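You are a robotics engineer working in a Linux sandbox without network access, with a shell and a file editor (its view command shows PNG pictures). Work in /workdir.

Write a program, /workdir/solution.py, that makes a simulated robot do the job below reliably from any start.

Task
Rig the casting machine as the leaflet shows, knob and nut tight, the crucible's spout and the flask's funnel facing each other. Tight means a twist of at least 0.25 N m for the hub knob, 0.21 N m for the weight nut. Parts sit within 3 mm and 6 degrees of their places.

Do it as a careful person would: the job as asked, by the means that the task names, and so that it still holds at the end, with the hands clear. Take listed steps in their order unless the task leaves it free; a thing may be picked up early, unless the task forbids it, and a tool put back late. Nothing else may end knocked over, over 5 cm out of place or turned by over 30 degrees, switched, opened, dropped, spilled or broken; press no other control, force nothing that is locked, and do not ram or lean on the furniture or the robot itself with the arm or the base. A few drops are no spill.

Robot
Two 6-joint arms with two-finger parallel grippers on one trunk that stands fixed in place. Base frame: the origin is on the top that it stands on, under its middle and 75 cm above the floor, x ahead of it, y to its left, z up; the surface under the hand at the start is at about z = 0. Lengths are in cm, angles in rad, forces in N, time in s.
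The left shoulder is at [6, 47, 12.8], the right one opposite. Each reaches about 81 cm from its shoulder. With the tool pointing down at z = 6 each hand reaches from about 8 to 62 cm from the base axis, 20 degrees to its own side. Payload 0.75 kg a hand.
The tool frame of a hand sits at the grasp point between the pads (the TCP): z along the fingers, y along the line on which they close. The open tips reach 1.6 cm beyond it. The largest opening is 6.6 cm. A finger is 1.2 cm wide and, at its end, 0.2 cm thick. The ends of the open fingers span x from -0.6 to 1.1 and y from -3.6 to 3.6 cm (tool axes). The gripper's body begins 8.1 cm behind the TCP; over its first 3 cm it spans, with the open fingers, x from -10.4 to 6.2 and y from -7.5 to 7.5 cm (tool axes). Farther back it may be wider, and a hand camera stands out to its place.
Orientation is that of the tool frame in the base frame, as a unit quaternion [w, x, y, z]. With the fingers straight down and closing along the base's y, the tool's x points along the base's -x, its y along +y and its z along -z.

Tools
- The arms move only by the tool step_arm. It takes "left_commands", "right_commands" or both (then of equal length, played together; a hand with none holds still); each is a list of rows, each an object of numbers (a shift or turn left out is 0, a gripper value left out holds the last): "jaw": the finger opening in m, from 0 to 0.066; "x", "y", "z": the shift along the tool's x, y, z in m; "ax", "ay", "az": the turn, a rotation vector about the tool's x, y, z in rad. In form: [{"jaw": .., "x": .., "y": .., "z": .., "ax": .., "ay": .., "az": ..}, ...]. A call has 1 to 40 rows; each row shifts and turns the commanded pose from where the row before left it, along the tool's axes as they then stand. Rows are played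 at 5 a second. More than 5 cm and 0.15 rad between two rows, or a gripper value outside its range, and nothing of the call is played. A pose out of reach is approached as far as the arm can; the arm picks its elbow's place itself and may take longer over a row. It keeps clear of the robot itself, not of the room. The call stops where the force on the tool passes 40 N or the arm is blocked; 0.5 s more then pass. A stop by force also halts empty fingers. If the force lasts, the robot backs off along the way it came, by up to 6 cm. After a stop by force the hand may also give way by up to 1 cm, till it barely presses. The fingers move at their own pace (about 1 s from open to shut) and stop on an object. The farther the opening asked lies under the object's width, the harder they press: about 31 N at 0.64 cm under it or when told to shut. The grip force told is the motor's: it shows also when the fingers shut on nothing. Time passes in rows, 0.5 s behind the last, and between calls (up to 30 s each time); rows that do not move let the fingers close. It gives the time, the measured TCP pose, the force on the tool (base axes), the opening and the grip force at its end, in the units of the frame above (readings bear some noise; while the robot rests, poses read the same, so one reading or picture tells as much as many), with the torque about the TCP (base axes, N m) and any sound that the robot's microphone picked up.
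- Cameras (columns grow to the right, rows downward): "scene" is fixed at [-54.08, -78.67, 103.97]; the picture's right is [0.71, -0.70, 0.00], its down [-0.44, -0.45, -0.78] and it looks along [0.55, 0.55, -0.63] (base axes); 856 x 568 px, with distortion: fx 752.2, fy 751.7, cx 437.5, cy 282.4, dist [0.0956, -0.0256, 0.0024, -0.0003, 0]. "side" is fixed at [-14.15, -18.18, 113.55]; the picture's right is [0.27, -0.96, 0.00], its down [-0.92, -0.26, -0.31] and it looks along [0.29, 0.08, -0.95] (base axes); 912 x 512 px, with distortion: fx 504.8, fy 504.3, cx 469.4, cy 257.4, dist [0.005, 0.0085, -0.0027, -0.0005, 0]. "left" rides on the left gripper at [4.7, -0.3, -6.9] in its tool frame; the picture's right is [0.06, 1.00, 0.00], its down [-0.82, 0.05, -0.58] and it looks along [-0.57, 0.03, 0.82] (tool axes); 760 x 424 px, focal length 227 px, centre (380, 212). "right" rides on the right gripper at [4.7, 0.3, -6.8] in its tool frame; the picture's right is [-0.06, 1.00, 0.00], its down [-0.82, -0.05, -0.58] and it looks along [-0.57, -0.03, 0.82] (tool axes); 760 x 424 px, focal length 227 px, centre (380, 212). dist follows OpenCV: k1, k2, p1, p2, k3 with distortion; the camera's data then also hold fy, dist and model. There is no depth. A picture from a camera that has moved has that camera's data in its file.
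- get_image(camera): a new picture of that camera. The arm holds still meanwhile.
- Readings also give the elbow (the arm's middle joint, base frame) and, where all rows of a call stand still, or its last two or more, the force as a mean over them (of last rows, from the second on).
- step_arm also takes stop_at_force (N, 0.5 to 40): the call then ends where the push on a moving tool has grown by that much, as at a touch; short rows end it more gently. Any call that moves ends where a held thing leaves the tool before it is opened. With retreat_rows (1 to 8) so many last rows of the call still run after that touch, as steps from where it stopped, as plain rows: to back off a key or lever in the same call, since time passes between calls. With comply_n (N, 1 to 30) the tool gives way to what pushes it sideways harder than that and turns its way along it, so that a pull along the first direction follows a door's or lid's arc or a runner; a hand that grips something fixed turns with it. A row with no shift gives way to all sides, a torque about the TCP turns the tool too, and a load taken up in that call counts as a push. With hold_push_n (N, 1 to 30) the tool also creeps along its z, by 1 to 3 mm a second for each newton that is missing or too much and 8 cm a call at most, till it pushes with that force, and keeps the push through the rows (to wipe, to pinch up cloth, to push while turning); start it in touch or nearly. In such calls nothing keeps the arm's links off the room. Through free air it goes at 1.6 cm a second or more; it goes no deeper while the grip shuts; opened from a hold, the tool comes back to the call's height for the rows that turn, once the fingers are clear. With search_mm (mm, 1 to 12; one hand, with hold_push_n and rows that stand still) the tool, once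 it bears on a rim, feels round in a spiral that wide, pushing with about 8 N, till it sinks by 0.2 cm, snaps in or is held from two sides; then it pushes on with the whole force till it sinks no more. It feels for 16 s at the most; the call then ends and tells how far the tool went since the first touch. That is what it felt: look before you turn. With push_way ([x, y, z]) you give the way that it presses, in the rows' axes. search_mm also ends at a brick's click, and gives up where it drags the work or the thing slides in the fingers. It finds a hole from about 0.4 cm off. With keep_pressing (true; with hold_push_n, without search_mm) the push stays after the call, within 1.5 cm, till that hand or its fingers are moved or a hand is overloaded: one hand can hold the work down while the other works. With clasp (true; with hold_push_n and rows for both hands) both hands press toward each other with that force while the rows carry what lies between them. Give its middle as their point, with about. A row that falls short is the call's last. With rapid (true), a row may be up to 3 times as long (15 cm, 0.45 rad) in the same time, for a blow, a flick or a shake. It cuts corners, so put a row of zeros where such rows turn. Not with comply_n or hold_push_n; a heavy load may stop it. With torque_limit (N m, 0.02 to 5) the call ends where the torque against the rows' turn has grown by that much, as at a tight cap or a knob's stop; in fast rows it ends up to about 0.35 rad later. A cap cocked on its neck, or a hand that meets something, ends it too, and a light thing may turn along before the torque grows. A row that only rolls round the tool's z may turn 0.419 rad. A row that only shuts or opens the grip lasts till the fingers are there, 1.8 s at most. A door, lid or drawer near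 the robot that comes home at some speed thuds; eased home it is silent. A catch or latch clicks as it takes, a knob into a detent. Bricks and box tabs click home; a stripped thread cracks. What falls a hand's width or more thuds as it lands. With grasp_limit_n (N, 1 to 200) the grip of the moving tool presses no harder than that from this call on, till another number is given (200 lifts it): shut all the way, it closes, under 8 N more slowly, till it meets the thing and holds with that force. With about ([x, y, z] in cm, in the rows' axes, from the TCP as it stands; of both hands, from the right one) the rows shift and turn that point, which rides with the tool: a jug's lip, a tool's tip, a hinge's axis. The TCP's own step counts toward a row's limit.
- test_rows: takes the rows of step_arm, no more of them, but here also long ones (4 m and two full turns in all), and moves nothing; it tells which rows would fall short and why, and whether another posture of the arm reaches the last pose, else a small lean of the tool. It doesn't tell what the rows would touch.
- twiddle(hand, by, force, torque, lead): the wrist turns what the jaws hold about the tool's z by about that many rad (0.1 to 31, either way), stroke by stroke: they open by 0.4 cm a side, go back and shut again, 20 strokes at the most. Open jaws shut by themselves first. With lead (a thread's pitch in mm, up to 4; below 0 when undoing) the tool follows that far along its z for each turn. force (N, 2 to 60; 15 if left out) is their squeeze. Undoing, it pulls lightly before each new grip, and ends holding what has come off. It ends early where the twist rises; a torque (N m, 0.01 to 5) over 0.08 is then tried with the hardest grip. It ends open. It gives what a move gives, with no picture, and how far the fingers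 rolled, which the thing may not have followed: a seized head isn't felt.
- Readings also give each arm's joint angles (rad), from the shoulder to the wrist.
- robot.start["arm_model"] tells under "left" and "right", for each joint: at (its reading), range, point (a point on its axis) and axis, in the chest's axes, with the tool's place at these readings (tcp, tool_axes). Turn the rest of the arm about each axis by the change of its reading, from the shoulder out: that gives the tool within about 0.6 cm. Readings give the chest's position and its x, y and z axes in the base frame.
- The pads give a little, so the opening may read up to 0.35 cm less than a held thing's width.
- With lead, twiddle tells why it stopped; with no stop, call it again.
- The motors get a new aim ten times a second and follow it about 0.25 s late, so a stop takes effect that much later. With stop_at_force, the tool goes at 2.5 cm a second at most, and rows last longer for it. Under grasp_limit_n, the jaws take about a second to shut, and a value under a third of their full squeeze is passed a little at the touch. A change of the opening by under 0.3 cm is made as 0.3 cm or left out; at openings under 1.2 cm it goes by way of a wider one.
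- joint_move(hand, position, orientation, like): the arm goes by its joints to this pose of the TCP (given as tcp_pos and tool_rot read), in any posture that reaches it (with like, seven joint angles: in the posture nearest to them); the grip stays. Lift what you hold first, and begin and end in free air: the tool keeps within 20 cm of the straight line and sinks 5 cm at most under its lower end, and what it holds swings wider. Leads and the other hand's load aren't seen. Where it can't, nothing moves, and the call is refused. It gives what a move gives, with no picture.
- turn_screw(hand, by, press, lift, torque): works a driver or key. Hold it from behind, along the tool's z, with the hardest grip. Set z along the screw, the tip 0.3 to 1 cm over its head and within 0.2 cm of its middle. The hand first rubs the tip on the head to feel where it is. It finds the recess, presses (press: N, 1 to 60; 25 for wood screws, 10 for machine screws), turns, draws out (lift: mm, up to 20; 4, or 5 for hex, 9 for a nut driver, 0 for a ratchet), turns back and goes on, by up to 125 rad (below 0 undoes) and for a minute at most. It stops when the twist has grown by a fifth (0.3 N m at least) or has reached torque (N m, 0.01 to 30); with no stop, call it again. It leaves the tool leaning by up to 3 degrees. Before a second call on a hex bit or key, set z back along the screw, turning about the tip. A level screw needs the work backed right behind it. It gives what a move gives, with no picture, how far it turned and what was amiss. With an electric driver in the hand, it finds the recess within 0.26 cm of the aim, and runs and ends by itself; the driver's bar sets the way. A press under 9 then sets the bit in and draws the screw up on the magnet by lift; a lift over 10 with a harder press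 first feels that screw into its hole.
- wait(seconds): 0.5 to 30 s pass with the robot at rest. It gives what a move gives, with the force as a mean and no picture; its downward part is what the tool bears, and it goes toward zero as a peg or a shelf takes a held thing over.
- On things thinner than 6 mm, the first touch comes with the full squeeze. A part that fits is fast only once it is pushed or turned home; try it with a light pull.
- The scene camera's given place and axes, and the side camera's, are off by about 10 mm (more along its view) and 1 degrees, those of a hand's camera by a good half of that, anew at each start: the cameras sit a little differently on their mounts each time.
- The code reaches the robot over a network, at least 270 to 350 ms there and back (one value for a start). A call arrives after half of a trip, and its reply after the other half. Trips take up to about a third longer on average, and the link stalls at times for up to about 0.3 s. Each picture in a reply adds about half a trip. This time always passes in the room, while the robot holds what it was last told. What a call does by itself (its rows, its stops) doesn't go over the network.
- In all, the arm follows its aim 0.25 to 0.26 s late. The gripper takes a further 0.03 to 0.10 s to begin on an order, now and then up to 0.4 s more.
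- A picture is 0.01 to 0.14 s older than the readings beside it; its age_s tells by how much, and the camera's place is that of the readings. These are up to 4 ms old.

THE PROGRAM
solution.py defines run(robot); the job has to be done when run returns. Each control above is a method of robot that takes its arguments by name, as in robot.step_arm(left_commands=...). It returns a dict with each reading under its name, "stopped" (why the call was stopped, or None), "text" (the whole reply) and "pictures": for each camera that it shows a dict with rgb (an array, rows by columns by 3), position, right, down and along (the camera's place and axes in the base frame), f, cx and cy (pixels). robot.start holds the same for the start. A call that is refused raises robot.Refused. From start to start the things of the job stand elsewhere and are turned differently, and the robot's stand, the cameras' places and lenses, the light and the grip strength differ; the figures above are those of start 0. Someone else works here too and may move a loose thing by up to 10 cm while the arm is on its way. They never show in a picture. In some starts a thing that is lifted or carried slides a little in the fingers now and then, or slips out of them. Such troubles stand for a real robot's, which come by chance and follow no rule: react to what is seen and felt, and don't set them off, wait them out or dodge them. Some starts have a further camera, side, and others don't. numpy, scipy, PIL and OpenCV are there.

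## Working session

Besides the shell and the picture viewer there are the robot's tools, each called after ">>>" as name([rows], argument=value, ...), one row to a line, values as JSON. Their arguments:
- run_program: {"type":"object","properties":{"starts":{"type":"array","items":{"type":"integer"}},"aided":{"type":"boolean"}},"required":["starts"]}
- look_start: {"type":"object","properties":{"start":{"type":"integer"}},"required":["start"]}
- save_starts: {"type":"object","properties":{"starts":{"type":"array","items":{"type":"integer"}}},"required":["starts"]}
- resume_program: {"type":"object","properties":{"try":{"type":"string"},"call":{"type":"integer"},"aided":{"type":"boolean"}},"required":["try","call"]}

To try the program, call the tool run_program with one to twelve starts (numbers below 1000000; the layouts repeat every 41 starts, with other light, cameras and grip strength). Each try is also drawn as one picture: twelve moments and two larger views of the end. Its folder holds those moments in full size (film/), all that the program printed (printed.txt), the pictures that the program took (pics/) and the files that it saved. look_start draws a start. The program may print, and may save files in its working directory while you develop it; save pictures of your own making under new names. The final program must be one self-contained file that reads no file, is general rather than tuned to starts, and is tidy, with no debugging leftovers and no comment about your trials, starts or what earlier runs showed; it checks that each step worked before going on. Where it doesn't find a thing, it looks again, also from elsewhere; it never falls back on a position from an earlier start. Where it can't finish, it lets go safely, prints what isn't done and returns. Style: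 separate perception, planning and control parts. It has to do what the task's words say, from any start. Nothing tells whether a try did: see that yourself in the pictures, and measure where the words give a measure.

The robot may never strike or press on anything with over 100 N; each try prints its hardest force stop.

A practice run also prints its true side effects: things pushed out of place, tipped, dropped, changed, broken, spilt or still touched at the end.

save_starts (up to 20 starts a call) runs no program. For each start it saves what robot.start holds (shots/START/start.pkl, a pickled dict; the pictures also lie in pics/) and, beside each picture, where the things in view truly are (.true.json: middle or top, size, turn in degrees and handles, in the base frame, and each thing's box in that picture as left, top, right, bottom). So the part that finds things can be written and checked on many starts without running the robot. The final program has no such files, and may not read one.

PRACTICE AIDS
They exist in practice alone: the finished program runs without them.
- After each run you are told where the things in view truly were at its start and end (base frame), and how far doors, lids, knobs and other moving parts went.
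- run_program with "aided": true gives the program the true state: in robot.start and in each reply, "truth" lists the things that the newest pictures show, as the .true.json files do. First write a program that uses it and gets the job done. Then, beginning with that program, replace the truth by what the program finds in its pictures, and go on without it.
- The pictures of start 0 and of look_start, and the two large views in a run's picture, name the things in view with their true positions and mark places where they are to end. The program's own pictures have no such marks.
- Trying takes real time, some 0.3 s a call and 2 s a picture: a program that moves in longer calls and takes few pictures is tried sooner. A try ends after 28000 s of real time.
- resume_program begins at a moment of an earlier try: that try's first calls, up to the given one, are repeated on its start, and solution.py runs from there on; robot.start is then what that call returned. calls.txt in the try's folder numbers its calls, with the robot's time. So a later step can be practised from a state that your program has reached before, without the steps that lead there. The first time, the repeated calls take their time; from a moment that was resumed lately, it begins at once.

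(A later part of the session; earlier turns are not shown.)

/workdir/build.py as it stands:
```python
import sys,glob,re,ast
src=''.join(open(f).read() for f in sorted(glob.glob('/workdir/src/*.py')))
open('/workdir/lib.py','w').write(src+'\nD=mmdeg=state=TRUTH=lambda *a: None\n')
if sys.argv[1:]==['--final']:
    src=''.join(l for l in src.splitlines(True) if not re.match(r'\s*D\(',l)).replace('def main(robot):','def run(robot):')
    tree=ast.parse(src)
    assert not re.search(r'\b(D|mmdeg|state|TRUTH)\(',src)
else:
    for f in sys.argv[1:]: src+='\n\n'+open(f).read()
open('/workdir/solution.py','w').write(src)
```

```bash
cd /workdir && python3 build.py x_dev.py && cat src/r_job.py && cat src/q_hand.py
```

```text
# ======================================================================================
# The job
# ======================================================================================

SURVEY = [(33, 22, 24, 0, 0), (35, 26, 23, 0, 0.45), (30, 10, 23, -90, 0.1), (30, 30, 24, -80, -0.1),
          (25, 12, 24, -170, 0.0), (17, 20, 23, -175, 0.3), (31, 30, 24, 90, 0.0), (32, 46, 24, 85, 0.25)]
ANY_LEVEL = [1.0, 4.0, 6.5, 9.0, 11.5]
PATIENCE = 12


class Job:
    """Surveys the table, and then works through the leaflet's steps."""

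    def __init__(self, robot):
        self.hands = [Hand(robot, side) for side in ("left", "right")]
        self.scene = Scene([hand.eye for hand in self.hands])
        self.planner, self.vantages = Planner(self.scene), collections.deque(maxlen=8)
        for hand in self.hands:
            hand.scene = self.scene

    def take(self, arm):
        """Gives one hand the room."""
        self.hands[1 - arm].park()
        return self.hands[arm]

    def scan(self, hand, shift):
        """Takes shots of one side of the table, and learns from them how the hand's camera sits and what the table looks like."""
        pictures = []
        for x, y, z, yaw, nod in SURVEY:
            with contextlib.suppress(Trouble):
                position = np.add([x, y, z], shift) * [1, hand.sign, 1]
                hand.travel(tool_pose(position, hand.sign * np.radians(yaw)) @ pose(rotation=turn(-nod * Y)), hand.OPEN)
            pictures.append((hand.picture(), hand.q))
        hand.eye.find_mount([picture for picture, _ in pictures], hand.gap)
        shots = [Shot(picture, hand.eye, q, hand.OPEN) for picture, q in pictures]
        hand.eye.find_table_tint(shots)
        return shots

    def survey(self):
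        scene, shots = self.scene, self.scene.survey
        for shift in ((0, 0, 0), (2, 5, -2)):
            shots[:] = [shot for arm in (0, 1) for shot in self.scan(self.take(arm), shift)]
            if scene.find_base(shots):
                break
        else:
            raise Trouble("the machine's base does not show")
        scene.find_top(shots)
        for attempt in range(3):
            if not scene.find_parts(shots, scene.missing(), SLIGHT, TOPPLED if attempt else []) and attempt:
                break
            scene.refine(shots)
        scene.find_clutter(scene.things)
        D("missing", [kind.name for kind in scene.missing()])
        for kind in scene.missing():
            self.attempt(self.search, kind)

    def views_of(self, point, count, thing=None, toward=None):
        """Takes shots of a point, or of a thing there, from several sides; those that were tried lately come last."""
        def vantage(tool):
            return np.r_[(tool @ hand.eye.mount)[:3, 3], point]

        obstacles, bodies, taken = self.scene.obstacles(), self.scene.bodies([thing]), []
        options = [viewpoints(hand.eye, point, obstacles, bodies, toward) for hand in self.hands]
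        arm = max((0, 1), key=lambda i: min(len(options[i]), 60) + 5 * (not self.hands[i].parked))
        hand = self.take(arm)
        for tool in sorted(options[arm], key=lambda tool: any(np.linalg.norm(vantage(tool) - old) < 3 for old in self.vantages)):
            if len(taken) < count and all(np.linalg.norm(vantage(tool) - other) > 7 for other in taken):
                taken.append(vantage(tool))
                self.vantages.append(vantage(tool))
                hand.travel(tool, hand.OPEN)
                yield hand.look()

    def search(self, kind, around=None):
        """Looks for a missing thing from nearby, until it is found and shows from other sides too.

        Shots in which it was found in vain may be out of date, and are not used again.
        """
        scene, shots = self.scene, []
        place = self.planner.target(self.planner.pending(kind)[0])
        hunches = [(apply(place, kind.core) + 1.2 * Z, heading(place[:3, 0]))]
        for point in self.planner.search_points(kind, around):
            shots = shots[-9:] + list(self.views_of(point + 4 * Z * (kind is BAR), 3))
            near, within = best_views(shots, point, 5), np.linalg.norm(Plan.SPOTS - point[:2], axis=2) < 25
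            for levels in ((), ANY_LEVEL) if near else ():
                found = scene.find_parts(near, [kind], SLIGHT + [np.pi], TOPPLED + [2.0, 2.5], within, levels,
                                         hunches if levels and within[Plan.cells(place[:3, 3])] else ())
                shown = list(filter(self.verify, found))
                D("search", kind.name, point, len(found), [(thing.pose[:3, 3], "%.2f" % tilt(thing.pose), TRUTH(thing)) for thing in shown])
                if shown:
                    return scene.find_clutter(shown)
                if found:
                    shots = []

    def verify(self, thing):
        """Whether a thing shows from most sides where it is believed to be; it is forgotten if not."""
        votes = [fit_loose(self.scene, thing, shot, 0.8) for shot in self.views_of(thing.core, 3, thing)]
        shown = 2 * sum(votes) > len(votes)
        if not shown:
            self.scene.things.remove(thing)
        return shown

    def tell_ends(self, flask):
        """Finds a flask's funnel, if its ends can be seen where it lies; tells whether it is still there."""
        for shot in self.views_of(flask.core, 4, flask, flask.pose[:3, 0]):
            if not fit_loose(self.scene, flask, shot, 0.8):
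                return False
            find_funnel(self.scene, flask, shot)
            if flask.ends_known:
                break
        return True

    def lose(self, thing):
        D("lost", thing.kind.name)
        self.scene.things.remove(thing)
        self.search(thing.kind, thing.core)

    def confirm(self, step, thing, shots=()):
        """Whether a thing shows at a step's place, in one of the shots or else in new ones; if it shows nowhere, it is sought."""
        scene, shown = self.scene, False
        toward = thing.pose[:3, 0] if thing.kind is FLASK and step not in scene.mounted else None
        for shot in itertools.chain(shots if toward is None else (), self.views_of(thing.core, 3, thing, toward)):
            if fit_machine(scene, shot, shaky=True) and fit_mounted(scene, thing, [shot], self.planner.place_for(step, thing)):
                shown = True
                if toward is not None:
                    find_funnel(scene, thing, shot)
                D("placed", step.kind.name, mmdeg(self.planner.offset(step, thing.pose)), TRUTH(thing))
                if thing.ends_known and self.planner.seated(step, thing.pose):
                    return True
        scene.mounted.pop(step, None)
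        if not shown:
            self.lose(thing)
        return False

    def inspect(self):
        """Makes sure that the uppermost parts are still at their places, unless a thread holds them."""
        for step in self.planner.uppermost():
            if not step.twist:
                self.confirm(step, self.scene.mounted[step])

    def set_down(self, hand, spot):
        """Has a hand stand its load on the table; one that is left leaning is sought where it comes to rest."""
        thing = hand.load
        self.planner.relays[thing.kind] += 1
        self.planner.shunned.append(spot[:3, 3])
        hand.set_down(spot)
        self.planner.shunned.pop()
        if tilt(spot) > 0.1:
            self.lose(thing)

    def carry_out(self, move, step):
        hand, thing = self.take(move.arm), move.thing
        guided = move.spot is None and self.planner.guided(step, thing.pose)
        self.planner.retakes[step] += guided
        if not hand.pick(thing, move.way, 0 if guided else self.planner.rise(thing)):
            self.lose(thing)
        elif move.spot is not None:
            self.set_down(hand, move.spot)
        else:
            hand.mount(step, functools.partial(self.planner.target, step, move.angle))
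            if self.confirm(step, thing, [hand.look()]):
                self.scene.mounted[step] = thing

    def advance(self, step):
        """Does the next thing on the way to a step."""
        scene = self.scene
        if not scene.loose(step.kind):
            return self.search(step.kind)
        if self.planner.clamps_askew(step):
            D("askew", step.kind.name, STEPS[0].astray(scene.mounted[STEPS[0]].pose, self.planner.target(STEPS[0])))
            return scene.mounted.clear()
        for thing in scene.loose(step.kind):
            if not (thing.ends_known or self.tell_ends(thing)):
                return self.lose(thing)
            if not step.twist and self.planner.seated(step, thing.pose) and self.confirm(step, thing):
                scene.mounted[step] = thing
                return
        move = self.planner.choose(step)
        D("=====", step.kind.name, ":", move.thing.kind.name, "cost %.1f" % move.cost, move.choice, move.angle, None if move.spot is None else move.spot[:3, 3], move.thing.pose[:3, 3], "tilt %.2f" % tilt(move.thing.pose))
        if move.cost > 70:
            if self.verify(move.thing):
                raise Trouble("the %s cannot be reached" % move.thing.kind.name)
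            return
        try:
            self.carry_out(move, step)
        except Trouble:
            self.planner.note_setback(move)
            raise

    def recover(self):
        """Gets the hands free and clear after a trouble: a load is set down, and one that fell is sought."""
        for arm, hand in enumerate(self.hands):
            thing = hand.load
            if thing:
                hand.relax()
                thing.pose = hand.tool @ hand.hold
                if not hand.aloft:
                    hand.let_go()
                elif hand.gap > 0.5:
                    hand.lift(self.planner.rise(thing) - 2)
                    self.set_down(hand, self.planner.resting_place(arm, thing, hand.hold))
                else:
                    hand.let_go()
                    self.lose(thing)
                    self.inspect()
            elif not hand.parked:
                hand.withdraw(4)

    def attempt(self, action, *arguments):
        """Does something, and recovers from the troubles that it meets."""
        for _ in range(4):
            try:
                return action(*arguments)
            except Trouble as trouble:
                print("Trouble:", trouble)
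                D("TROUBLE", trouble, [state(hand) for hand in self.hands])
                action, arguments = self.recover, ()

    def work(self):
        self.survey()
        tries = collections.Counter()
        while self.planner.pending():
            step = self.planner.pending()[0]
            tries[step] += 1
            if tries[step] > PATIENCE:
                break
            self.attempt(self.advance, step)
            for hand in self.hands:
                if hand.load:
                    hand.abandon()
            if not self.planner.pending():
                self.attempt(self.inspect)

    def finish(self):
        """Lets go of what is still held, and takes the hands out of the way."""
        for hand in self.hands:
            if hand.load:
                hand.abandon()
            self.attempt(hand.park)
        pending = self.planner.pending()
        print("Not mounted: " + ", ".join(step.kind.name for step in pending) if pending else "The machine is rigged.")


def main(robot):
    job = Job(robot)
    try:
        job.work()
    except Exception as trouble:
        print("Trouble:", trouble)
        D("Error", traceback.format_exc())
    job.finish()


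class Hand(Arm):
    """What one arm does with the parts.

    load is the thing that it holds, held_by the grip on it, hold its pose in the tool's frame, and aloft tells that nothing
    else bears it.
    """

    SWEEP = 2.65

    def __init__(self, robot, side):
        super().__init__(robot, side)
        self.scene, self.load, self.held_by, self.hold, self.hold_known, self.aloft = None, None, None, None, False, False
        self.sign, self.parked = (1 if side == "left" else -1), False

    def look(self):
        """Takes a shot, and finds in it how the load lies in the fingers."""
        shot = Shot(self.picture(), self.eye, self.q, round(self.gap, 1))
        if self.load:
            self.check_grip()
            holds = [self.hold] if self.hold_known else [self.hold, self.held_by.squared(self.hold)]
            fit = fit_held(self.scene, self.load, shot, holds, self.hold_known)
            if fit.support < 0.35:
                raise Trouble("the %s does not show in the fingers" % self.load.kind.name)
            self.hold, self.hold_known, self.load.pose = fit.pose, True, shot.tool @ fit.pose
            shot.blockers.append((self.load.shape, inverse(self.eye.mount) @ self.hold))
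        self.scene.watch(shot)
        return shot

    def check_grip(self):
        if not -0.9 < self.gap - self.held_by.width < 0.55:
            raise Trouble("the fingers do not hold the %s squarely" % self.load.kind.name)

    def grip(self, squeeze=200):
        if self.send([], 0.0, 2, grasp_limit_n=squeeze):
            raise Trouble("the %s fingers were held up" % self.side)

    def open(self, gap):
        self.send([], gap, 2)

    def travel(self, goal, gap=None):
        """Goes to a pose by a way that keeps clear of everything known."""
        load = (self.load.shape, self.hold) if self.load else None
        poses = route(self.kin, self.tool, goal, self.scene.obstacles([self.load]), max(self.gap, gap or 0), load)
        if poses is None:
            raise Trouble("the %s arm has no free way" % self.side)
        self.parked = False
        self.follow(self.joints_along(poses), gap)

    def park(self):
        if not self.parked:
            self.travel(tool_pose([28, 45 * self.sign, 30], 0), self.OPEN)
            self.parked = True

    def withdraw(self, by):
        self.retreat(-self.tool[:3, 2], by, 1.2)

    def pick(self, thing, way, rise):
        """Looks at a thing twice on the way down to it, takes it and lifts it; tells whether it was there."""
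        grip = GRIPS[thing.kind]

        def grasp(back=0.0):
            return backed(thing.pose @ grip.poses[way], back)

        self.travel(pulled_in(self.kin, grasp(grip.standoff + 5), grasp(grip.standoff)), grip.opening)
        if not fit_loose(self.scene, thing, self.look(), 0.8):
            return False
        self.approach(grasp(grip.standoff), grasp(grip.standoff + 1))
        if not fit_loose(self.scene, thing, self.look(), 0.3):
            return False
        free = self.force
        self.approach(grasp(), grasp(grip.standoff))
        D("at grasp", mmdeg(difference(self.tool, grasp())), state(self))
        if (inverse(self.tool) @ grasp())[2, 3] > 0.55 or np.linalg.norm(self.force - free) > 13:
            raise Trouble("the fingers do not get down to the %s" % thing.kind.name)
        self.load, self.hold, self.hold_known = thing, inverse(self.tool) @ thing.pose, False
        self.hold[1, 3] -= apply(self.hold, grip.at)[1]
        self.grip(grip.squeeze)
        self.held_by = grip.got(way, self.gap)
        D("closed", state(self))
        self.check_grip()
        if rise:
            self.lift(rise)
        self.look()
        return True

    def lift(self, by):
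        self.aloft = True
        self.retreat(Z, by, 0.7)

    def carry(self, where):
        """The tool's pose that has the load at where."""
        return where @ inverse(self.hold)

    def press(self, start, farthest, force=3.5):
        """Goes down from a pose, in short stages, until it meets a force."""
        free = self.force[2]
        for stage in np.array_split(np.arange(0.1, farthest + 0.1, 0.1), max(1, round(farthest / 0.35))):
            self.follow(self.joints_along([lifted(start, -gone) for gone in stage]), rest=3, touching=True)
            behind = stage[-1] - start[2, 3] + self.tool[2, 3]
            D("  press %.2f behind %.2f" % (stage[-1], behind), mmdeg(difference(self.tool, start)), state(self))
            if behind > 0.9 or behind > 0.15 and self.force[2] - free > force:
                return

    def steer(self, goal, force, guided=False):
        """Lowers the load to a point by the shoulder, in steps so small that no joint trembles; tells whether it met a force.

        Unless something guides the load, the wrist keeps it over that point.
        """
        free, slack = self.force[2], (self.tool @ self.hold)[2, 3] - goal[2] + 0.8
        for count in range(60):
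            tool, jacobian = self.kin.forward(self.q)
            lever = tool[:3, :3] @ self.hold[:3, 3]
            miss = (goal - tool[:3, 3] - lever) * [not guided, not guided, 1]
            D("  steer", np.round(10 * miss, 1), state(self))
            if miss[2] > -0.02 or self.force[2] - free > force or slack < 0:
                break
            if miss[2] < -0.55:
                self.trim()
            down = 0.1 * (np.linalg.norm(miss[:2]) < 0.04 + 0.001 * count or miss[2] > -0.3)
            change, slack = np.zeros(6), slack - down
            change[[1, 3, 4]] = np.linalg.solve((carried(lever) @ jacobian)[:3, [1, 3, 4]],
                                                np.r_[np.clip(0.6 * miss[:2], -0.08, 0.08), -down])
            self.push([self.aim + change / 2, self.aim + change])
        return miss[2] <= -0.02

    def let_go(self):
        grip, self.load.pose, self.load, self.aloft = GRIPS[self.load.kind], self.tool @ self.hold, None, False
        self.relax()
        self.open(max(grip.opening, self.gap + 0.8))
        self.withdraw(grip.standoff + 1.5)

    def abandon(self):
        """Lowers the load onto whatever is under it, and lets go."""
        with contextlib.suppress(Trouble):
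            self.press(self.tool, self.tool[2, 3])
        with contextlib.suppress(Trouble):
            self.let_go()

    def set_down(self, where):
        """Stands the load on the table."""
        self.travel(self.carry(lifted(where, 2.0)))
        with contextlib.suppress(Trouble):
            self.look()
        self.approach(self.carry(lifted(where, 0.8)), self.carry(lifted(where, 1.6)))
        self.press(self.tool, self.tool[2, 3] - self.carry(where)[2, 3] + 0.7, force=3.0)
        self.let_go()

    def sight(self, shaky=False):
        """Takes a shot and finds the machine in it."""
        shot = self.look()
        if not fit_machine(self.scene, shot, shaky):
            raise Trouble("the machine does not show")
        return shot

    def enter(self, step, target):
        """Brings the load over its place by eye, and lowers it until it is guided; target() gives that place."""
        def over(height):
            return lifted(target(), step.entry + height)

        for height in (1.2, 0.65, 0.65, 0.65):
            goal = self.carry(over(height))
            self.approach(goal, self.kin.forward(self.dipped(self.kin.solve(goal, self.q), -0.7))[0])
            self.sight()
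            miss = difference(over(0.6), self.load.pose) * [1, 1, 1, 1, 1, step.period > 0]
            D("hover", mmdeg(miss), state(self))
            if np.all(abs(miss) < [0.25, 0.25, 0.35, 0.015, 0.015, 0.015]):
                break
        if self.steer(over(-0.4)[:3, 3], 2.5):
            D("touched", mmdeg(difference(self.tool @ self.hold, over(0))), state(self))
            self.shake()
            self.steer(over(-0.4)[:3, 3], 1.5, guided=True)
        self.sight()
        D("entered", mmdeg(difference(self.load.pose, over(0))), state(self))
        return self.load.pose[2, 3] < over(-0.15)[2, 3] and angle_between(self.load.pose[:3, 2], target()[:3, 2]) < 0.1

    def wobble(self, place, lean, way):
        """Rocks the load round its axis while bearing down on it ever more, until it sinks."""
        free, depth = self.force[2], 0.0
        for phases in np.split(np.arange(1, 97) * np.pi / 12, 12):
            depths = depth + np.linspace(0, 0.08, 9)[1:] * (self.force[2] - free < 4.5)
            leans = lean * np.minimum(phases, 1)[:, None] * np.c_[np.cos(phases), way * np.sin(phases)]
            poses = [self.carry(nudged(place, np.r_[0, 0, -down, tipping, 0])) for tipping, down in zip(leans, depths)]
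            self.follow(self.joints_along(poses), rest=1, touching=True)
            depth = depths[-1]
            D("  wobble %.2f" % depth, mmdeg(difference(self.tool @ self.hold, place)), state(self))
            if place[2, 3] - (self.tool @ self.hold)[2, 3] > 0.25:
                return

    def seat(self, step, target):
        """Slides the load down to its place, rocking it where it sticks; a threaded one goes as far as its thread."""
        def upright():
            place = target() @ pose(rotation=turn(-step.nose * Y))
            return pose([*place[:2, 3], self.load.pose[2, 3]], place[:3, :3])

        if np.linalg.norm(difference(self.load.pose, upright())[3:]) > 0.05:
            self.move(self.carry(upright()), touching=True)
        for attempt in range(5):
            if attempt:
                self.wobble(upright(), step.rock * (0.9 + 0.1 * attempt), (-1) ** attempt)
                self.sight()
            self.press(self.carry(upright()), self.load.pose[2, 3] - target()[2, 3] + 0.7)
            self.sight()
            D("lowered", mmdeg(difference(self.load.pose, target())), state(self))
            height, lean = self.load.pose[2, 3] - target()[2, 3], angle_between(self.load.pose[:3, 2], target()[:3, 2])
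            if height < step.entry - 0.25 if step.twist else height < 0.25 and lean < step.lean:
                return
        raise Trouble("the %s sticks on its way down" % step.kind.name)

    def centre(self, step, target):
        """Moves the load within the play that it has at its place, by eye, until it is in the middle."""
        def off(where):
            return step.astray(where, target())

        for _ in range(3):
            miss = off(self.load.pose)
            D("centre %.2f" % miss, mmdeg(difference(self.load.pose, target())), state(self))
            if abs(miss) < 0.08:
                return
            self.relax()
            start = self.tool @ self.hold
            for lead in np.arange(0.1, abs(miss) + 0.8, 0.1):
                where = target() @ nudged(inverse(target()) @ start, -np.sign(miss) * lead * step.play)
                self.follow(self.joints_along([self.carry(where)]), rest=3, touching=True)
                D("  lead %.1f %.2f" % (lead, off(self.tool @ self.hold) - off(start)), state(self))
                if np.sign(miss) * (off(start) - off(self.tool @ self.hold)) > abs(miss) - 0.05:
                    break
            self.sight()

    def mount(self, step, target):
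        """Brings the load to its place, or on down if it has entered already, and lets go of it there."""
        if self.aloft:
            over = self.carry(lifted(target() @ pose(-step.short * X), step.entry + 2.0))
            self.travel(pulled_in(self.kin, lifted(over, 1.0), over))
        self.sight()
        for _ in range(5):
            if not self.aloft or self.enter(step, target):
                break
            self.lift(target()[2, 3] + step.entry + 1.5 - self.load.pose[2, 3])
            self.sight()
        else:
            raise Trouble("the %s does not go onto its place" % step.kind.name)
        self.aloft = False
        self.seat(step, target)
        self.centre(step, target)
        if step.twist:
            self.screw(step, target)
        self.let_go()

    def rolling(self, axis, angle, pace, sink=0.0):
        """The postures in which the tool turns clockwise about a body's z axis, pace a row, and sinks along it."""
        shares = np.linspace(0, 1, int(abs(angle) / pace) + 2)[1:]
        return self.joints_along([axis @ pose(-s * sink * Z, turn(-s * angle * Z)) @ inverse(axis) @ self.tool for s in shares])

    def regrip(self, step, target, roll):
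        """Lets go of a threaded part, rolls the wrist back to an angle, and takes the part anew by eye."""
        part, grip, self.load = self.load, GRIPS[step.kind], None

        def grasp():
            place = lifted(target(), max(part.pose[2, 3] - target()[2, 3], 0.0)) @ grip.poses[0, 0]
            yaw = heading(self.tool[:3, 0]) - heading(place[:3, 0])
            return target() @ pose(rotation=turn(yaw * Z)) @ inverse(target()) @ place

        self.open(grip.opening + 0.3)
        self.move(backed(grasp(), 0.3), step=0.5, rest=3)
        self.follow(self.rolling(target(), self.roll - roll, 0.12))
        shot = self.sight(shaky=True)
        if not fit_mounted(self.scene, part, [shot], lifted(target(), part.pose[2, 3] - target()[2, 3])):
            raise Trouble("the %s does not show on its thread" % step.kind.name)
        self.approach(grasp(), backed(grasp(), 0.6))
        D("regrip height %.2f" % (part.pose[2, 3] - target()[2, 3]), mmdeg(difference(self.tool, grasp())), TRUTH(part))
        self.load, self.hold = part, inverse(self.tool) @ part.pose
        self.grip()
        self.check_grip()

    def twist(self, target, angle, pace, torque):
        """Turns a threaded part on by an angle; tells whether its torque grew by so much on the way."""
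        postures = self.rolling(target(), angle, pace, THREAD * angle)
        stop = self.send(list(self.aims_for(postures)), rest=0, torque_limit=torque)
        D("twist %.2f" % torque, state(self), stop[:18], mmdeg(difference(self.tool, self.kin.forward(postures[-1])[0])))
        if stop and "torque" not in stop:
            raise Trouble("the %s arm was held up (%s)" % (self.side, stop))
        return bool(stop)

    def screw(self, step, target):
        """Runs a threaded part down its thread stroke by stroke, and tightens it with as much margin as the grip bears."""
        for _ in range(20):
            roll = self.roll
            met = self.twist(target, roll + self.SWEEP, 0.12, 0.12)
            self.load.pose = lifted(self.load.pose, -THREAD * (roll - self.roll))
            seated = met and self.load.pose[2, 3] - target()[2, 3] < 0.2
            self.regrip(step, target, np.clip(self.roll + 0.5, -1, 2.0) if seated else self.SWEEP)
            if seated:
                break
        else:
            raise Trouble("the %s does not run down its thread" % step.kind.name)
        for margin in (0.2, 0.2, 0.15, 0.1, 0.1, 0.07, 0.05, 0.03, 0.03):
            if self.twist(target, 0.6, 0.03, step.twist + margin):
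                return
            self.regrip(step, target, np.clip(self.roll + 0.5, -1, 2.0))
        raise Trouble("the %s does not get tight" % step.kind.name)
```

>>> run_program(starts=[188,189,190,191,192,193,194,195], aided=true)

```text
start 188: the program ran to its end; ended at 2411 s after 1015 calls; force stops 0; side effects: none; picture: runs/056_start188/film.png
truly, at the start (base frame, cm): casting arm middle [17.5, -1.6, 4.7], turned -103.0 degrees; thick washer middle [29.8, 15.0, 0.4], turned -48.0 degrees; counterweight middle [27.4, 33.3, 1.7], turned -9.0 degrees; counterweight middle [43.9, 15.0, 0.7], turned -155.0 degrees; counterweight middle [8.3, 19.6, 0.7], turned -98.0 degrees; stop rod middle [45.5, 32.0, 6.0], turned -90.0 degrees; flask cradle middle [18.3, -22.2, 1.4], turned -178.0 degrees; plaster flask middle [28.6, -38.1, 2.5], turned 80.0 degrees; crucible carriage middle [38.1, -9.8, 0.9], turned -60.0 degrees; crucible middle [9.3, -29.8, 1.9], turned -59.0 degrees; hub knob middle [55.9, 32.2, 1.1], turned 77.0 degrees; weight nut middle [48.4, 1.5, 0.8], turned 115.0 degrees; flask chock middle [34.5, -23.0, 1.2], turned -90.0 degrees; arm rest middle [20.6, 1.8, 0.6], turned -89.0 degrees; casting machine leaflet middle [61.9, 1.5, 13.3], turned -90.0 degrees; stepped stick middle [37.0, -51.5, 8.0], turned -90.0 degrees
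truly, at the end (base frame, cm): casting arm middle [37.5, -0.3, 9.9], turned -90.0 degrees; thick washer middle [37.5, 1.4, 7.8], turned 26.0 degrees; counterweight middle [37.6, 13.0, 8.1], turned -112.0 degrees; counterweight middle [37.6, 13.0, 10.9], turned -114.0 degrees; counterweight middle [37.6, 13.0, 9.5], turned -22.0 degrees; stop rod middle [33.9, -3.7, 5.8], turned -18.0 degrees; flask cradle middle [37.5, -12.7, 8.7], turned -90.0 degrees; plaster flask middle [37.5, -12.7, 11.0], turned -90.0 degrees; crucible carriage middle [37.5, -5.7, 8.3], turned -90.0 degrees; crucible middle [37.5, -6.4, 10.1], turned -90.0 degrees; hub knob middle [37.5, 1.5, 9.3], turned 160.0 degrees; weight nut middle [37.6, 13.0, 12.4], turned -62.0 degrees; stepped stick middle [37.0, -51.5, 8.0], turned -90.0 degrees; end knob middle [29.5, -51.5, 2.0], turned -90.0 degrees; stick board middle [33.5, -51.5, 1.0], turned -90.0 degrees; weight board middle [35.4, 28.5, 1.5], turned -90.0 degrees
Trouble: the machine does not show
Trouble: the right arm was held up (stopped in row 8 (right hand): the held thing left the tool; the commanded pose is now the measured one)
Trouble: the right arm was held up (stopped in row 6 (right hand): the held thing left the tool; the commanded pose is now the measured one)
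Trouble: the right arm was held up (stopped in row 8 (right hand): the held thing left the tool; the commanded pose is now the measured one)
The machine is rigged.
calls 1015 cpu 113 MB 303

start 189: the program ran to its end; ended at 2595 s after 1057 calls; force stops 0; side effects: none; picture: runs/056_start189/film.png
truly, at the start (base frame, cm): casting arm middle [20.8, -5.8, 4.9], turned 83.0 degrees; thick washer middle [20.2, 23.5, 0.4], turned -172.0 degrees; counterweight middle [34.1, 17.3, 0.7], turned -74.0 degrees; counterweight middle [44.3, 15.2, 0.7], turned -109.0 degrees; counterweight middle [65.1, 29.9, 0.7], turned -72.0 degrees; stop rod middle [46.8, 32.1, 6.0], turned -96.0 degrees; flask cradle middle [25.7, -32.4, 1.4], turned 66.0 degrees; plaster flask middle [47.4, 10.4, 2.5], turned 169.0 degrees; crucible carriage middle [42.3, -14.1, 0.9], turned 96.0 degrees; crucible middle [32.1, -9.1, 1.9], turned 25.0 degrees; hub knob middle [45.9, 42.6, 1.1], turned -5.0 degrees; weight nut middle [22.0, 16.8, 0.8], turned -142.0 degrees; flask chock middle [34.5, -23.0, 1.2], turned -90.0 degrees; arm rest middle [22.3, 0.2, 0.6], turned -91.0 degrees; weight board middle [36.4, 29.7, 1.5], turned -96.0 degrees; casting machine leaflet middle [61.6, 3.0, 13.3], turned -92.0 degrees
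truly, at the end (base frame, cm): casting arm middle [37.5, -0.3, 9.9], turned -90.0 degrees; thick washer middle [37.5, 1.5, 7.8], turned 112.0 degrees; counterweight middle [37.5, 13.0, 9.5], turned -126.0 degrees; counterweight middle [37.4, 13.0, 8.1], turned -65.0 degrees; counterweight middle [37.5, 13.0, 10.9], turned 156.0 degrees; stop rod middle [33.9, -3.7, 5.8], turned -56.0 degrees; flask cradle middle [37.6, -12.6, 8.7], turned 90.0 degrees; plaster flask middle [37.6, -12.6, 11.0], turned -90.0 degrees; crucible carriage middle [37.6, -5.6, 8.3], turned -90.0 degrees; crucible middle [37.6, -6.3, 10.1], turned -90.0 degrees; hub knob middle [37.5, 1.5, 9.3], turned 19.0 degrees; weight nut middle [37.4, 13.0, 12.4], turned 0.0 degrees; stepped stick middle [37.0, -51.5, 8.0], turned -90.0 degrees; end knob middle [29.5, -51.5, 2.0], turned -90.0 degrees; stick board middle [33.5, -51.5, 1.0], turned -90.0 degrees; weight board middle [36.4, 29.7, 1.5], turned -96.0 degrees
Trouble: the right arm was held up (stopped in row 16 (right hand): the held thing left the tool; the commanded pose is now the measured one)
Trouble: the left arm was held up (stopped in row 3 (left hand): the held thing left the tool; the commanded pose is now the measured one)
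Trouble: the left arm was held up (stopped in row 4 (left hand): the held thing left the tool; the commanded pose is now the measured one)
Trouble: the left arm was held up (stopped in row 7 (left hand): the held thing left the tool; the commanded pose is now the measured one)
Trouble: the right arm was held up (stopped in row 8 (right hand): the held thing left the tool; the commanded pose is now the measured one)
The machine is rigged.
calls 1057 cpu 132 MB 288

start 190: the program ran to its end; ended at 2173 s after 936 calls; force stops 0; side effects: none; picture: runs/056_start190/film.png
truly, at the start (base frame, cm): casting arm middle [12.9, 4.0, 3.7], turned 82.0 degrees; thick washer middle [29.0, 43.6, 0.4], turned 177.0 degrees; counterweight middle [14.4, 26.0, 0.7], turned 76.0 degrees; counterweight middle [47.8, 8.9, 0.7], turned -24.0 degrees; counterweight middle [22.4, 33.2, 1.7], turned 179.0 degrees; stop rod middle [44.3, 36.5, 6.0], turned -84.0 degrees; flask cradle middle [34.3, -9.3, 1.4], turned -151.0 degrees; plaster flask middle [17.7, -27.6, 2.5], turned -65.0 degrees; crucible carriage middle [38.9, -35.7, 0.9], turned 86.0 degrees; crucible middle [24.9, -15.5, 1.9], turned -152.0 degrees; hub knob middle [46.6, 29.6, 2.1], turned 118.0 degrees; weight nut middle [40.2, 16.8, 0.8], turned 82.0 degrees; flask chock middle [34.5, -18.0, 1.2], turned -90.0 degrees; arm rest middle [23.0, 6.5, 0.6], turned -90.0 degrees; casting machine leaflet middle [61.9, 6.5, 13.3], turned -90.0 degrees; weight board middle [34.7, 31.9, 1.5], turned -84.0 degrees
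truly, at the end (base frame, cm): casting arm middle [37.5, 4.7, 9.9], turned -90.0 degrees; thick washer middle [37.5, 6.5, 7.8], turned 23.0 degrees; counterweight middle [37.4, 18.0, 9.5], turned 14.0 degrees; counterweight middle [37.5, 18.0, 10.9], turned -111.0 degrees; counterweight middle [37.5, 18.0, 8.1], turned 128.0 degrees; stop rod middle [33.9, 1.3, 5.8], turned -18.0 degrees; flask cradle middle [37.6, -7.6, 8.8], turned -89.0 degrees; plaster flask middle [37.6, -7.7, 11.0], turned -89.0 degrees; crucible carriage middle [37.5, -0.6, 8.3], turned -90.0 degrees; crucible middle [37.5, -1.4, 10.1], turned -90.0 degrees; hub knob middle [37.5, 6.5, 9.3], turned -79.0 degrees; weight nut middle [37.4, 18.0, 12.4], turned -167.0 degrees; stepped stick middle [37.0, -46.5, 8.0], turned -90.0 degrees; end knob middle [29.5, -46.5, 2.0], turned -90.0 degrees; stick board middle [33.5, -46.5, 1.0], turned -90.0 degrees; weight board middle [34.7, 31.9, 1.5], turned -84.0 degrees
Trouble: the left arm was held up (stopped in row 4 (left hand): the held thing left the tool; the commanded pose is now the measured one)
The machine is rigged.
calls 936 cpu 98 MB 272

start 191: the program ran to its end; ended at 2700 s after 1089 calls; force stops 1, the hardest at 42 N; side effects: none; picture: runs/056_start191/film.png
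truly, at the start (base frame, cm): casting arm middle [22.9, 0.6, 4.9], turned -89.0 degrees; thick washer middle [12.5, -2.5, 0.4], turned -122.0 degrees; counterweight middle [35.4, 46.3, 0.7], turned 169.0 degrees; counterweight middle [46.8, 6.9, 0.7], turned 37.0 degrees; counterweight middle [27.3, 27.5, 1.7], turned 63.0 degrees; stop rod middle [46.7, 33.3, 6.0], turned -87.0 degrees; flask cradle middle [31.0, -8.0, 1.4], turned -145.0 degrees; plaster flask middle [49.5, -9.1, 2.5], turned 63.0 degrees; crucible carriage middle [40.7, -31.4, 0.9], turned 92.0 degrees; crucible middle [6.3, -15.2, 1.9], turned -48.0 degrees; hub knob middle [33.5, 16.0, 1.1], turned 100.0 degrees; weight nut middle [55.7, 41.2, 0.8], turned 137.0 degrees; arm rest middle [22.9, 0.6, 0.6], turned -89.0 degrees; flask chock middle [34.5, -23.0, 1.2], turned -90.0 degrees; weight board middle [37.0, 29.2, 1.5], turned -87.0 degrees; casting machine leaflet middle [61.9, 1.5, 13.3], turned -90.0 degrees
truly, at the end (base frame, cm): casting arm middle [37.5, -0.3, 9.9], turned -90.0 degrees; thick washer middle [37.5, 1.5, 7.8], turned 158.0 degrees; counterweight middle [37.5, 13.1, 8.1], turned -20.0 degrees; counterweight middle [37.5, 13.0, 10.9], turned -6.0 degrees; counterweight middle [37.5, 13.0, 9.5], turned -147.0 degrees; stop rod middle [33.9, -3.8, 5.8], turned -98.0 degrees; flask cradle middle [37.6, -12.6, 8.7], turned 90.0 degrees; plaster flask middle [37.6, -12.7, 11.0], turned -90.0 degrees; crucible carriage middle [37.5, -5.6, 8.3], turned -90.0 degrees; crucible middle [37.5, -6.3, 10.1], turned -89.0 degrees; hub knob middle [37.5, 1.5, 9.3], turned 20.0 degrees; weight nut middle [37.5, 13.0, 12.4], turned 85.0 degrees; stepped stick middle [37.0,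 -51.5, 8.0], turned -90.0 degrees; end knob middle [29.5, -51.5, 2.0], turned -90.0 degrees; stick board middle [33.5, -51.5, 1.0], turned -90.0 degrees; weight board middle [36.9, 29.3, 1.5], turned -87.0 degrees
Trouble: the right arm was held up (stopped in row 5 (right hand): the force on the tool passed its limit at 42 N (the readings are from after the stop); the commanded pose is now the measured one)
Trouble: the left arm was held up (stopped in row 7 (left hand): the held thing left the tool; the commanded pose is now the measured one)
Trouble: the machine does not show
Trouble: the right arm was held up (stopped in row 6 (right hand): the held thing left the tool; the commanded pose is now the measured one)
The machine is rigged.
calls 1089 cpu 178 MB 326

start 192: the program ran to its end; ended at 2114 s after 893 calls; force stops 0; side effects: none; picture: runs/056_start192/film.png
truly, at the start (base frame, cm): casting arm middle [18.0, 1.5, 4.9], turned -90.0 degrees; thick washer middle [30.0, 30.9, 1.4], turned 164.0 degrees; counterweight middle [29.9, 17.3, 0.7], turned 7.0 degrees; counterweight middle [8.7, 14.4, 0.7], turned 18.0 degrees; counterweight middle [21.0, 29.6, 1.7], turned 5.0 degrees; stop rod middle [43.0, 36.4, 6.0], turned -88.0 degrees; flask cradle middle [9.3, -7.2, 1.4], turned -168.0 degrees; plaster flask middle [34.6, -13.1, 2.5], turned -78.0 degrees; crucible carriage middle [3.2, -25.5, 0.9], turned -48.0 degrees; crucible middle [20.8, -23.0, 1.9], turned 67.0 degrees; hub knob middle [39.9, 13.9, 1.1], turned 164.0 degrees; weight nut middle [2.2, 12.5, 0.8], turned -34.0 degrees; flask chock middle [29.5, -23.0, 1.2], turned -90.0 degrees; casting machine leaflet middle [56.9, 1.5, 13.3], turned -90.0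 degrees; arm rest middle [18.0, 1.5, 0.6], turned -90.0 degrees; weight board middle [33.2, 32.6, 1.5], turned -88.0 degrees
truly, at the end (base frame, cm): casting arm middle [32.5, -0.3, 9.9], turned -90.0 degrees; thick washer middle [32.5, 1.5, 7.8], turned -157.0 degrees; counterweight middle [32.4, 13.1, 9.5], turned 158.0 degrees; counterweight middle [32.5, 13.0, 10.9], turned 157.0 degrees; counterweight middle [32.5, 13.0, 8.1], turned 50.0 degrees; stop rod middle [28.9, -3.7, 5.8], turned 54.0 degrees; flask cradle middle [32.5, -12.6, 8.8], turned -90.0 degrees; plaster flask middle [32.5, -12.7, 11.0], turned -90.0 degrees; crucible carriage middle [32.4, -5.7, 8.3], turned 91.0 degrees; crucible middle [32.4, -6.4, 10.1], turned -90.0 degrees; hub knob middle [32.5, 1.5, 9.3], turned 37.0 degrees; weight nut middle [32.5, 13.0, 12.4], turned -35.0 degrees; stepped stick middle [32.0, -51.5, 8.0], turned -90.0 degrees; end knob middle [24.5, -51.5, 2.0], turned -90.0 degrees; stick board middle [28.5, -51.5, 1.0], turned -90.0 degrees; weight board middle [33.2, 32.6, 1.5], turned -88.0 degrees
The machine is rigged.
calls 893 cpu 80 MB 283

start 193: the program ran to its end; ended at 2222 s after 968 calls; force stops 0; side effects: none; picture: runs/056_start193/film.png
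truly, at the start (base frame, cm): casting arm middle [24.7, 27.8, 4.9], turned -73.0 degrees; thick washer middle [35.2, 39.6, 0.4], turned 172.0 degrees; counterweight middle [16.4, 59.1, 0.7], turned 31.0 degrees; counterweight middle [53.6, 54.1, 0.7], turned 164.0 degrees; counterweight middle [29.9, 69.1, 0.7], turned 94.0 degrees; stop rod middle [45.5, 57.0, 6.0], turned -90.0 degrees; flask cradle middle [10.0, -9.5, 1.4], turned 98.0 degrees; plaster flask middle [42.5, 3.9, 2.5], turned 142.0 degrees; crucible carriage middle [17.6, 5.4, 0.9], turned -32.0 degrees; crucible middle [35.3, -15.4, 1.9], turned -115.0 degrees; hub knob middle [38.8, 69.7, 1.1], turned 36.0 degrees; weight nut middle [29.6, 58.2, 1.8], turned -14.0 degrees; stepped stick middle [37.0, -26.5, 8.0], turned -90.0 degrees; arm rest middle [24.7, 27.8, 0.6], turned -73.0 degrees; end knob middle [29.5, -26.5, 2.0], turned -90.0 degrees; stick board middle [33.5, -26.5, 1.0], turned -90.0 degrees
truly, at the end (base frame, cm): casting arm middle [37.5, 24.7, 9.9], turned -90.0 degrees; thick washer middle [37.5, 26.5, 7.8], turned -14.0 degrees; counterweight middle [37.5, 38.1, 10.9], turned 112.0 degrees; counterweight middle [37.4, 38.1, 8.1], turned -24.0 degrees; counterweight middle [37.5, 38.1, 9.5], turned -159.0 degrees; stop rod middle [33.9, 21.3, 5.8], turned -108.0 degrees; flask cradle middle [37.5, 12.3, 8.8], turned -90.0 degrees; plaster flask middle [37.5, 12.3, 11.0], turned -90.0 degrees; crucible carriage middle [37.5, 19.3, 8.3], turned 90.0 degrees; crucible middle [37.5, 18.6, 10.1], turned -90.0 degrees; hub knob middle [37.5, 26.5, 9.3], turned -89.0 degrees; weight nut middle [37.5, 38.0, 12.4], turned -108.0 degrees; weight board middle [35.5, 53.5, 1.5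], turned -90.0 degrees; stepped stick middle [37.0, -26.5, 8.0], turned -90.0 degrees; end knob middle [29.5, -26.5, 2.0], turned -90.0 degrees; arm rest middle [24.7, 27.8, 0.6], turned -73.0 degrees
Trouble: the left arm was held up (stopped in row 6 (left hand): the held thing left the tool; the commanded pose is now the measured one)
Trouble: the machine does not show
Trouble: the left arm was held up (stopped in row 6 (left hand): the held thing left the tool; the commanded pose is now the measured one)
The machine is rigged.
calls 968 cpu 93 MB 274

start 194: the program ran to its end; ended at 2067 s after 885 calls; force stops 0; side effects: none; picture: runs/056_start194/film.png
truly, at the start (base frame, cm): casting arm middle [12.2, 5.7, 4.3], turned 81.0 degrees; thick washer middle [35.5, 32.4, 1.4], turned -160.0 degrees; counterweight middle [42.9, 34.6, 1.7], turned -169.0 degrees; counterweight middle [28.7, 22.3, 0.7], turned -155.0 degrees; counterweight middle [53.7, 42.2, 0.7], turned 170.0 degrees; stop rod middle [40.5, 42.0, 6.0], turned -90.0 degrees; flask cradle middle [17.8, -20.0, 1.4], turned -103.0 degrees; plaster flask middle [38.4, 20.5, 2.5], turned 145.0 degrees; crucible carriage middle [28.9, -21.3, 0.9], turned 99.0 degrees; crucible middle [48.9, -17.0, 1.9], turned 22.0 degrees; hub knob middle [14.0, 28.2, 1.1], turned 95.0 degrees; weight nut middle [30.3, 51.1, 0.8], turned -119.0 degrees; flask chock middle [29.5, -13.0, 1.2], turned -90.0 degrees; casting machine leaflet middle [56.9, 11.5, 13.3], turned -90.0 degrees; arm rest middle [14.3, 10.5, 0.6], turned -80.0 degrees; weight board middle [30.5, 38.5, 1.5], turned -90.0 degrees
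truly, at the end (base frame, cm): casting arm middle [32.5, 9.7, 9.9], turned -90.0 degrees; thick washer middle [32.5, 11.5, 7.8], turned 113.0 degrees; counterweight middle [32.4, 23.1, 9.5], turned 29.0 degrees; counterweight middle [32.5, 23.0, 10.9], turned -113.0 degrees; counterweight middle [32.4, 23.0, 8.1], turned -100.0 degrees; stop rod middle [28.9, 6.3, 5.8], turned -113.0 degrees; flask cradle middle [32.5, -2.7, 8.8], turned -90.0 degrees; plaster flask middle [32.5, -2.7, 11.0], turned -90.0 degrees; crucible carriage middle [32.5, 4.3, 8.3], turned -89.0 degrees; crucible middle [32.5, 3.7, 10.1], turned -91.0 degrees; hub knob middle [32.5, 11.5, 9.3], turned -163.0 degrees; weight nut middle [32.5, 23.0, 12.4], turned -16.0 degrees; stepped stick middle [32.0, -41.5, 8.0], turned -90.0 degrees; end knob middle [24.5, -41.5, 2.0], turned -90.0 degrees; weight board middle [30.5, 38.5, 1.5], turned -90.0 degrees; stick board middle [28.5, -41.5, 1.0], turned -90.0 degrees
The machine is rigged.
calls 885 cpu 86 MB 274

start 195: the program ran to its end; ended at 2259 s after 959 calls; force stops 0; side effects: none; picture: runs/056_start195/film.png
truly, at the start (base frame, cm): casting arm middle [18.4, -15.5, 3.7], turned -179.0 degrees; thick washer middle [30.0, -6.4, 0.4], turned 55.0 degrees; counterweight middle [10.6, 16.8, 0.7], turned -155.0 degrees; counterweight middle [44.9, 12.7, 0.7], turned 9.0 degrees; counterweight middle [45.9, 23.5, 1.7], turned 78.0 degrees; stop rod middle [44.2, 32.9, 6.0], turned -83.0 degrees; flask cradle middle [44.3, -23.0, 1.4], turned -123.0 degrees; plaster flask middle [8.9, -25.7, 2.5], turned 36.0 degrees; crucible carriage middle [23.7, -30.6, 0.9], turned 6.0 degrees; crucible middle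 [43.2, -6.9, 1.9], turned -165.0 degrees; hub knob middle [35.9, 47.3, 1.1], turned 94.0 degrees; weight nut middle [15.1, 31.1, 0.8], turned 66.0 degrees; arm rest middle [23.0, 1.5, 0.6], turned -90.0 degrees; flask chock middle [34.5, -23.0, 1.2], turned -90.0 degrees; weight board middle [34.7, 28.2, 1.5], turned -83.0 degrees; casting machine leaflet middle [60.1, -1.7, 13.3], turned -90.0 degrees
truly, at the end (base frame, cm): casting arm middle [37.5, -0.3, 9.9], turned -90.0 degrees; thick washer middle [37.5, 1.6, 7.8], turned 144.0 degrees; counterweight middle [37.6, 13.1, 10.9], turned -8.0 degrees; counterweight middle [37.6, 13.0, 8.1], turned -68.0 degrees; counterweight middle [37.5, 13.0, 9.5], turned -143.0 degrees; stop rod middle [33.9, -3.7, 5.8], turned 0.0 degrees; flask cradle middle [37.5, -12.6, 8.8], turned 90.0 degrees; plaster flask middle [37.5, -12.7, 11.0], turned -90.0 degrees; crucible carriage middle [37.5, -5.6, 8.3], turned -91.0 degrees; crucible middle [37.5, -6.3, 10.1], turned -91.0 degrees; hub knob middle [37.5, 1.5, 9.3], turned 166.0 degrees; weight nut middle [37.5, 13.0, 12.4], turned 133.0 degrees; stepped stick middle [37.0, -51.5, 8.0], turned -90.0 degrees; end knob middle [29.5, -51.5, 2.0], turned -90.0 degrees; stick board middle [33.5, -51.5, 1.0], turned -90.0 degrees; weight board middle [34.6, 28.2, 1.5], turned -83.0 degrees
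The machine is rigged.
calls 959 cpu 80 MB 273
```

```bash
cd /workdir && grep -n -B14 -A12 "passed its limit" runs/056_start191/log.txt | cut -c1-260
```

```text
225-[243]   held sup 0.77 n 88 [ 0.1 -0.1 -0.1 -0.   0.1 -0. ] moved 0.87 n 91 [ 1.7 -0.1 -0.2 -0.  13.5  0. ]
226-[243]   machine 0.60 [(159, 0.64), (197, 0.55)] [-0.  -0.1  0.1  0.1  0.   0. ] [-0.1  0.   0.  -0.1 -0.   0.1]
227-[244]   press 0.40 behind 0.30 [ 0.5 -0.5 -1.   0.4 -0.6  0.1] gap 2.69/33 F [-1.4 -1.8  4.6] Tz 0.03 j5 2.14
228-[245]   press 0.80 behind 0.70 [ 0.5 -0.1 -1.   0.5 -0.7  0.5] gap 2.69/33 F [-2.2 -3.9  6.8] Tz 0.01 j5 2.13
229-[246]   held sup 0.80 n 88 [ 0.  -0.  -0.1 -0.   0.  -0. ] moved 0.88 n 89 [ 1.6 -0.  -0.2  0.  13.7  0. ]
230-[246]   machine 0.61 [(164, 0.59), (198, 0.45)] [ 0.3 -0.1 -0.1  0.   0.   0. ] [-0.   0.   0.  -0.1 -0.  -0. ]
231-[246] lowered [ 0.4  0.2 -0.4  0.5 -0.7  0.5] gap 2.69/33 F [-2.2 -3.9  6.8] Tz 0.01 j5 2.13
232-[246] centre 0.00 [ 0.4  0.2 -0.4  0.5 -0.7  0.5] gap 2.69/33 F [-2.2 -3.9  6.8] Tz 0.01 j5 2.13
233-[250]   machine 0.73 [(246, 0.45), (238, 0.39)] [-0.5  1.  -0.8  0.1  0.2 -0. ] [-0.3 -0.6 -0.4 -5.2 -0.1 -3.1]
234-[250]   mounted washer cov 1.00 [('0.71', 90, array([-0.3,  0.2, -0. , -1.5, -0.1, -0. ])), ('0.71', 90, array([-0.2,  0.2,  0.1, -1.7, -0.8, -0. ])), ('0.71', 90, array([-0.4, -0. ,  0.6, -2.5,  0.4, -0. ])), ('0.71', 90, array([-0.3,  0.2,  0.1, -1.7, -0
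235-[250] placed washer [-0.3  0.2 -0.  -1.5 -0.1 -0. ] ('truth', [37.4, 1.5, 7.9], 156.0, 2)
236-[250] askew hub knob -0.6109935142045297
237-[250] ===== casting arm : casting arm cost 15.1 (1, 1, 12) 0.0 None [37.92  1.85  6.31] tilt 0.03
238-[250] route 0.00 33 [37.81 -2.78 15.68]
239:[251] TROUBLE the right arm was held up (stopped in row 5 (right hand): the force on the tool passed its limit at 42 N (the readings are from after the stop); the commanded pose is now the measured one) ['gap 6.60/0 F [ 0.9 -0.3  1.1] Tz -0.03 j5 -0.03', '
240-[252] ===== casting arm : casting arm cost 15.1 (1, 2, 0) 0.0 None [37.92  1.85  6.31] tilt 0.03
241-[252] route 0.00 7 [37.78 -3.47 15.52]
242-[254]   loose casting arm sup 0.70 cov 0.97 n 392 [ 0.8  0.6  1.1  5.3 -0.1  1.5]
243-[256]   loose casting arm sup 0.80 cov 0.96 n 316 [ 0.  -0.4  0.5  0.4  0.1 -0.1]
244-[257] at grasp [-0.1 -0.1  0.4 -0.   0.  -0.1] gap 4.78/0 F [0.3 0.2 1. ] Tz -0.02 j5 2.36
245-[258] closed gap 3.56/33 F [ 0.7 -0.2  1.5] Tz -0.07 j5 2.36
246-[259]   held sup 0.75 n 278 [-0.3 -0.  -0.2  0.  -0.   0.1] moved 0.75 n 278 [-0.3 -0.  -0.3  0.   0.   0.1]
247-[260]   held sup 0.75 n 278 [-0.   0.  -0.  -0.1  0.  -0. ] moved 0.75 n 278 [-0.   0.  -0.  -0.1  0.  -0. ]
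248-[260]   machine 0.69 [(236, 0.44)] [ 0.4 -0.9  0.6 -0.1 -0.1 -0. ] 
249-[262]   press 0.30 behind 0.02 [-0.2 -0.1 -2.8 -0.1 -0.  -0.3] gap 3.56/33 F [-1.8 -3.1  4.7] Tz -0.01 j5 2.40
250-[263]   press 0.60 behind 0.33 [-0.  -0.  -2.7 -0.1 -0.3  0.1] gap 3.56/33 F [-1.  -3.   6.5] Tz -0.11 j5 2.40
251-[264]   held sup 0.77 n 279 [ 0.2  0.  -0.3  0.   0.6  0. ] moved 0.77 n 280 [ 0.2 -0.  -0.3  0.1  0.6  0. ]
```

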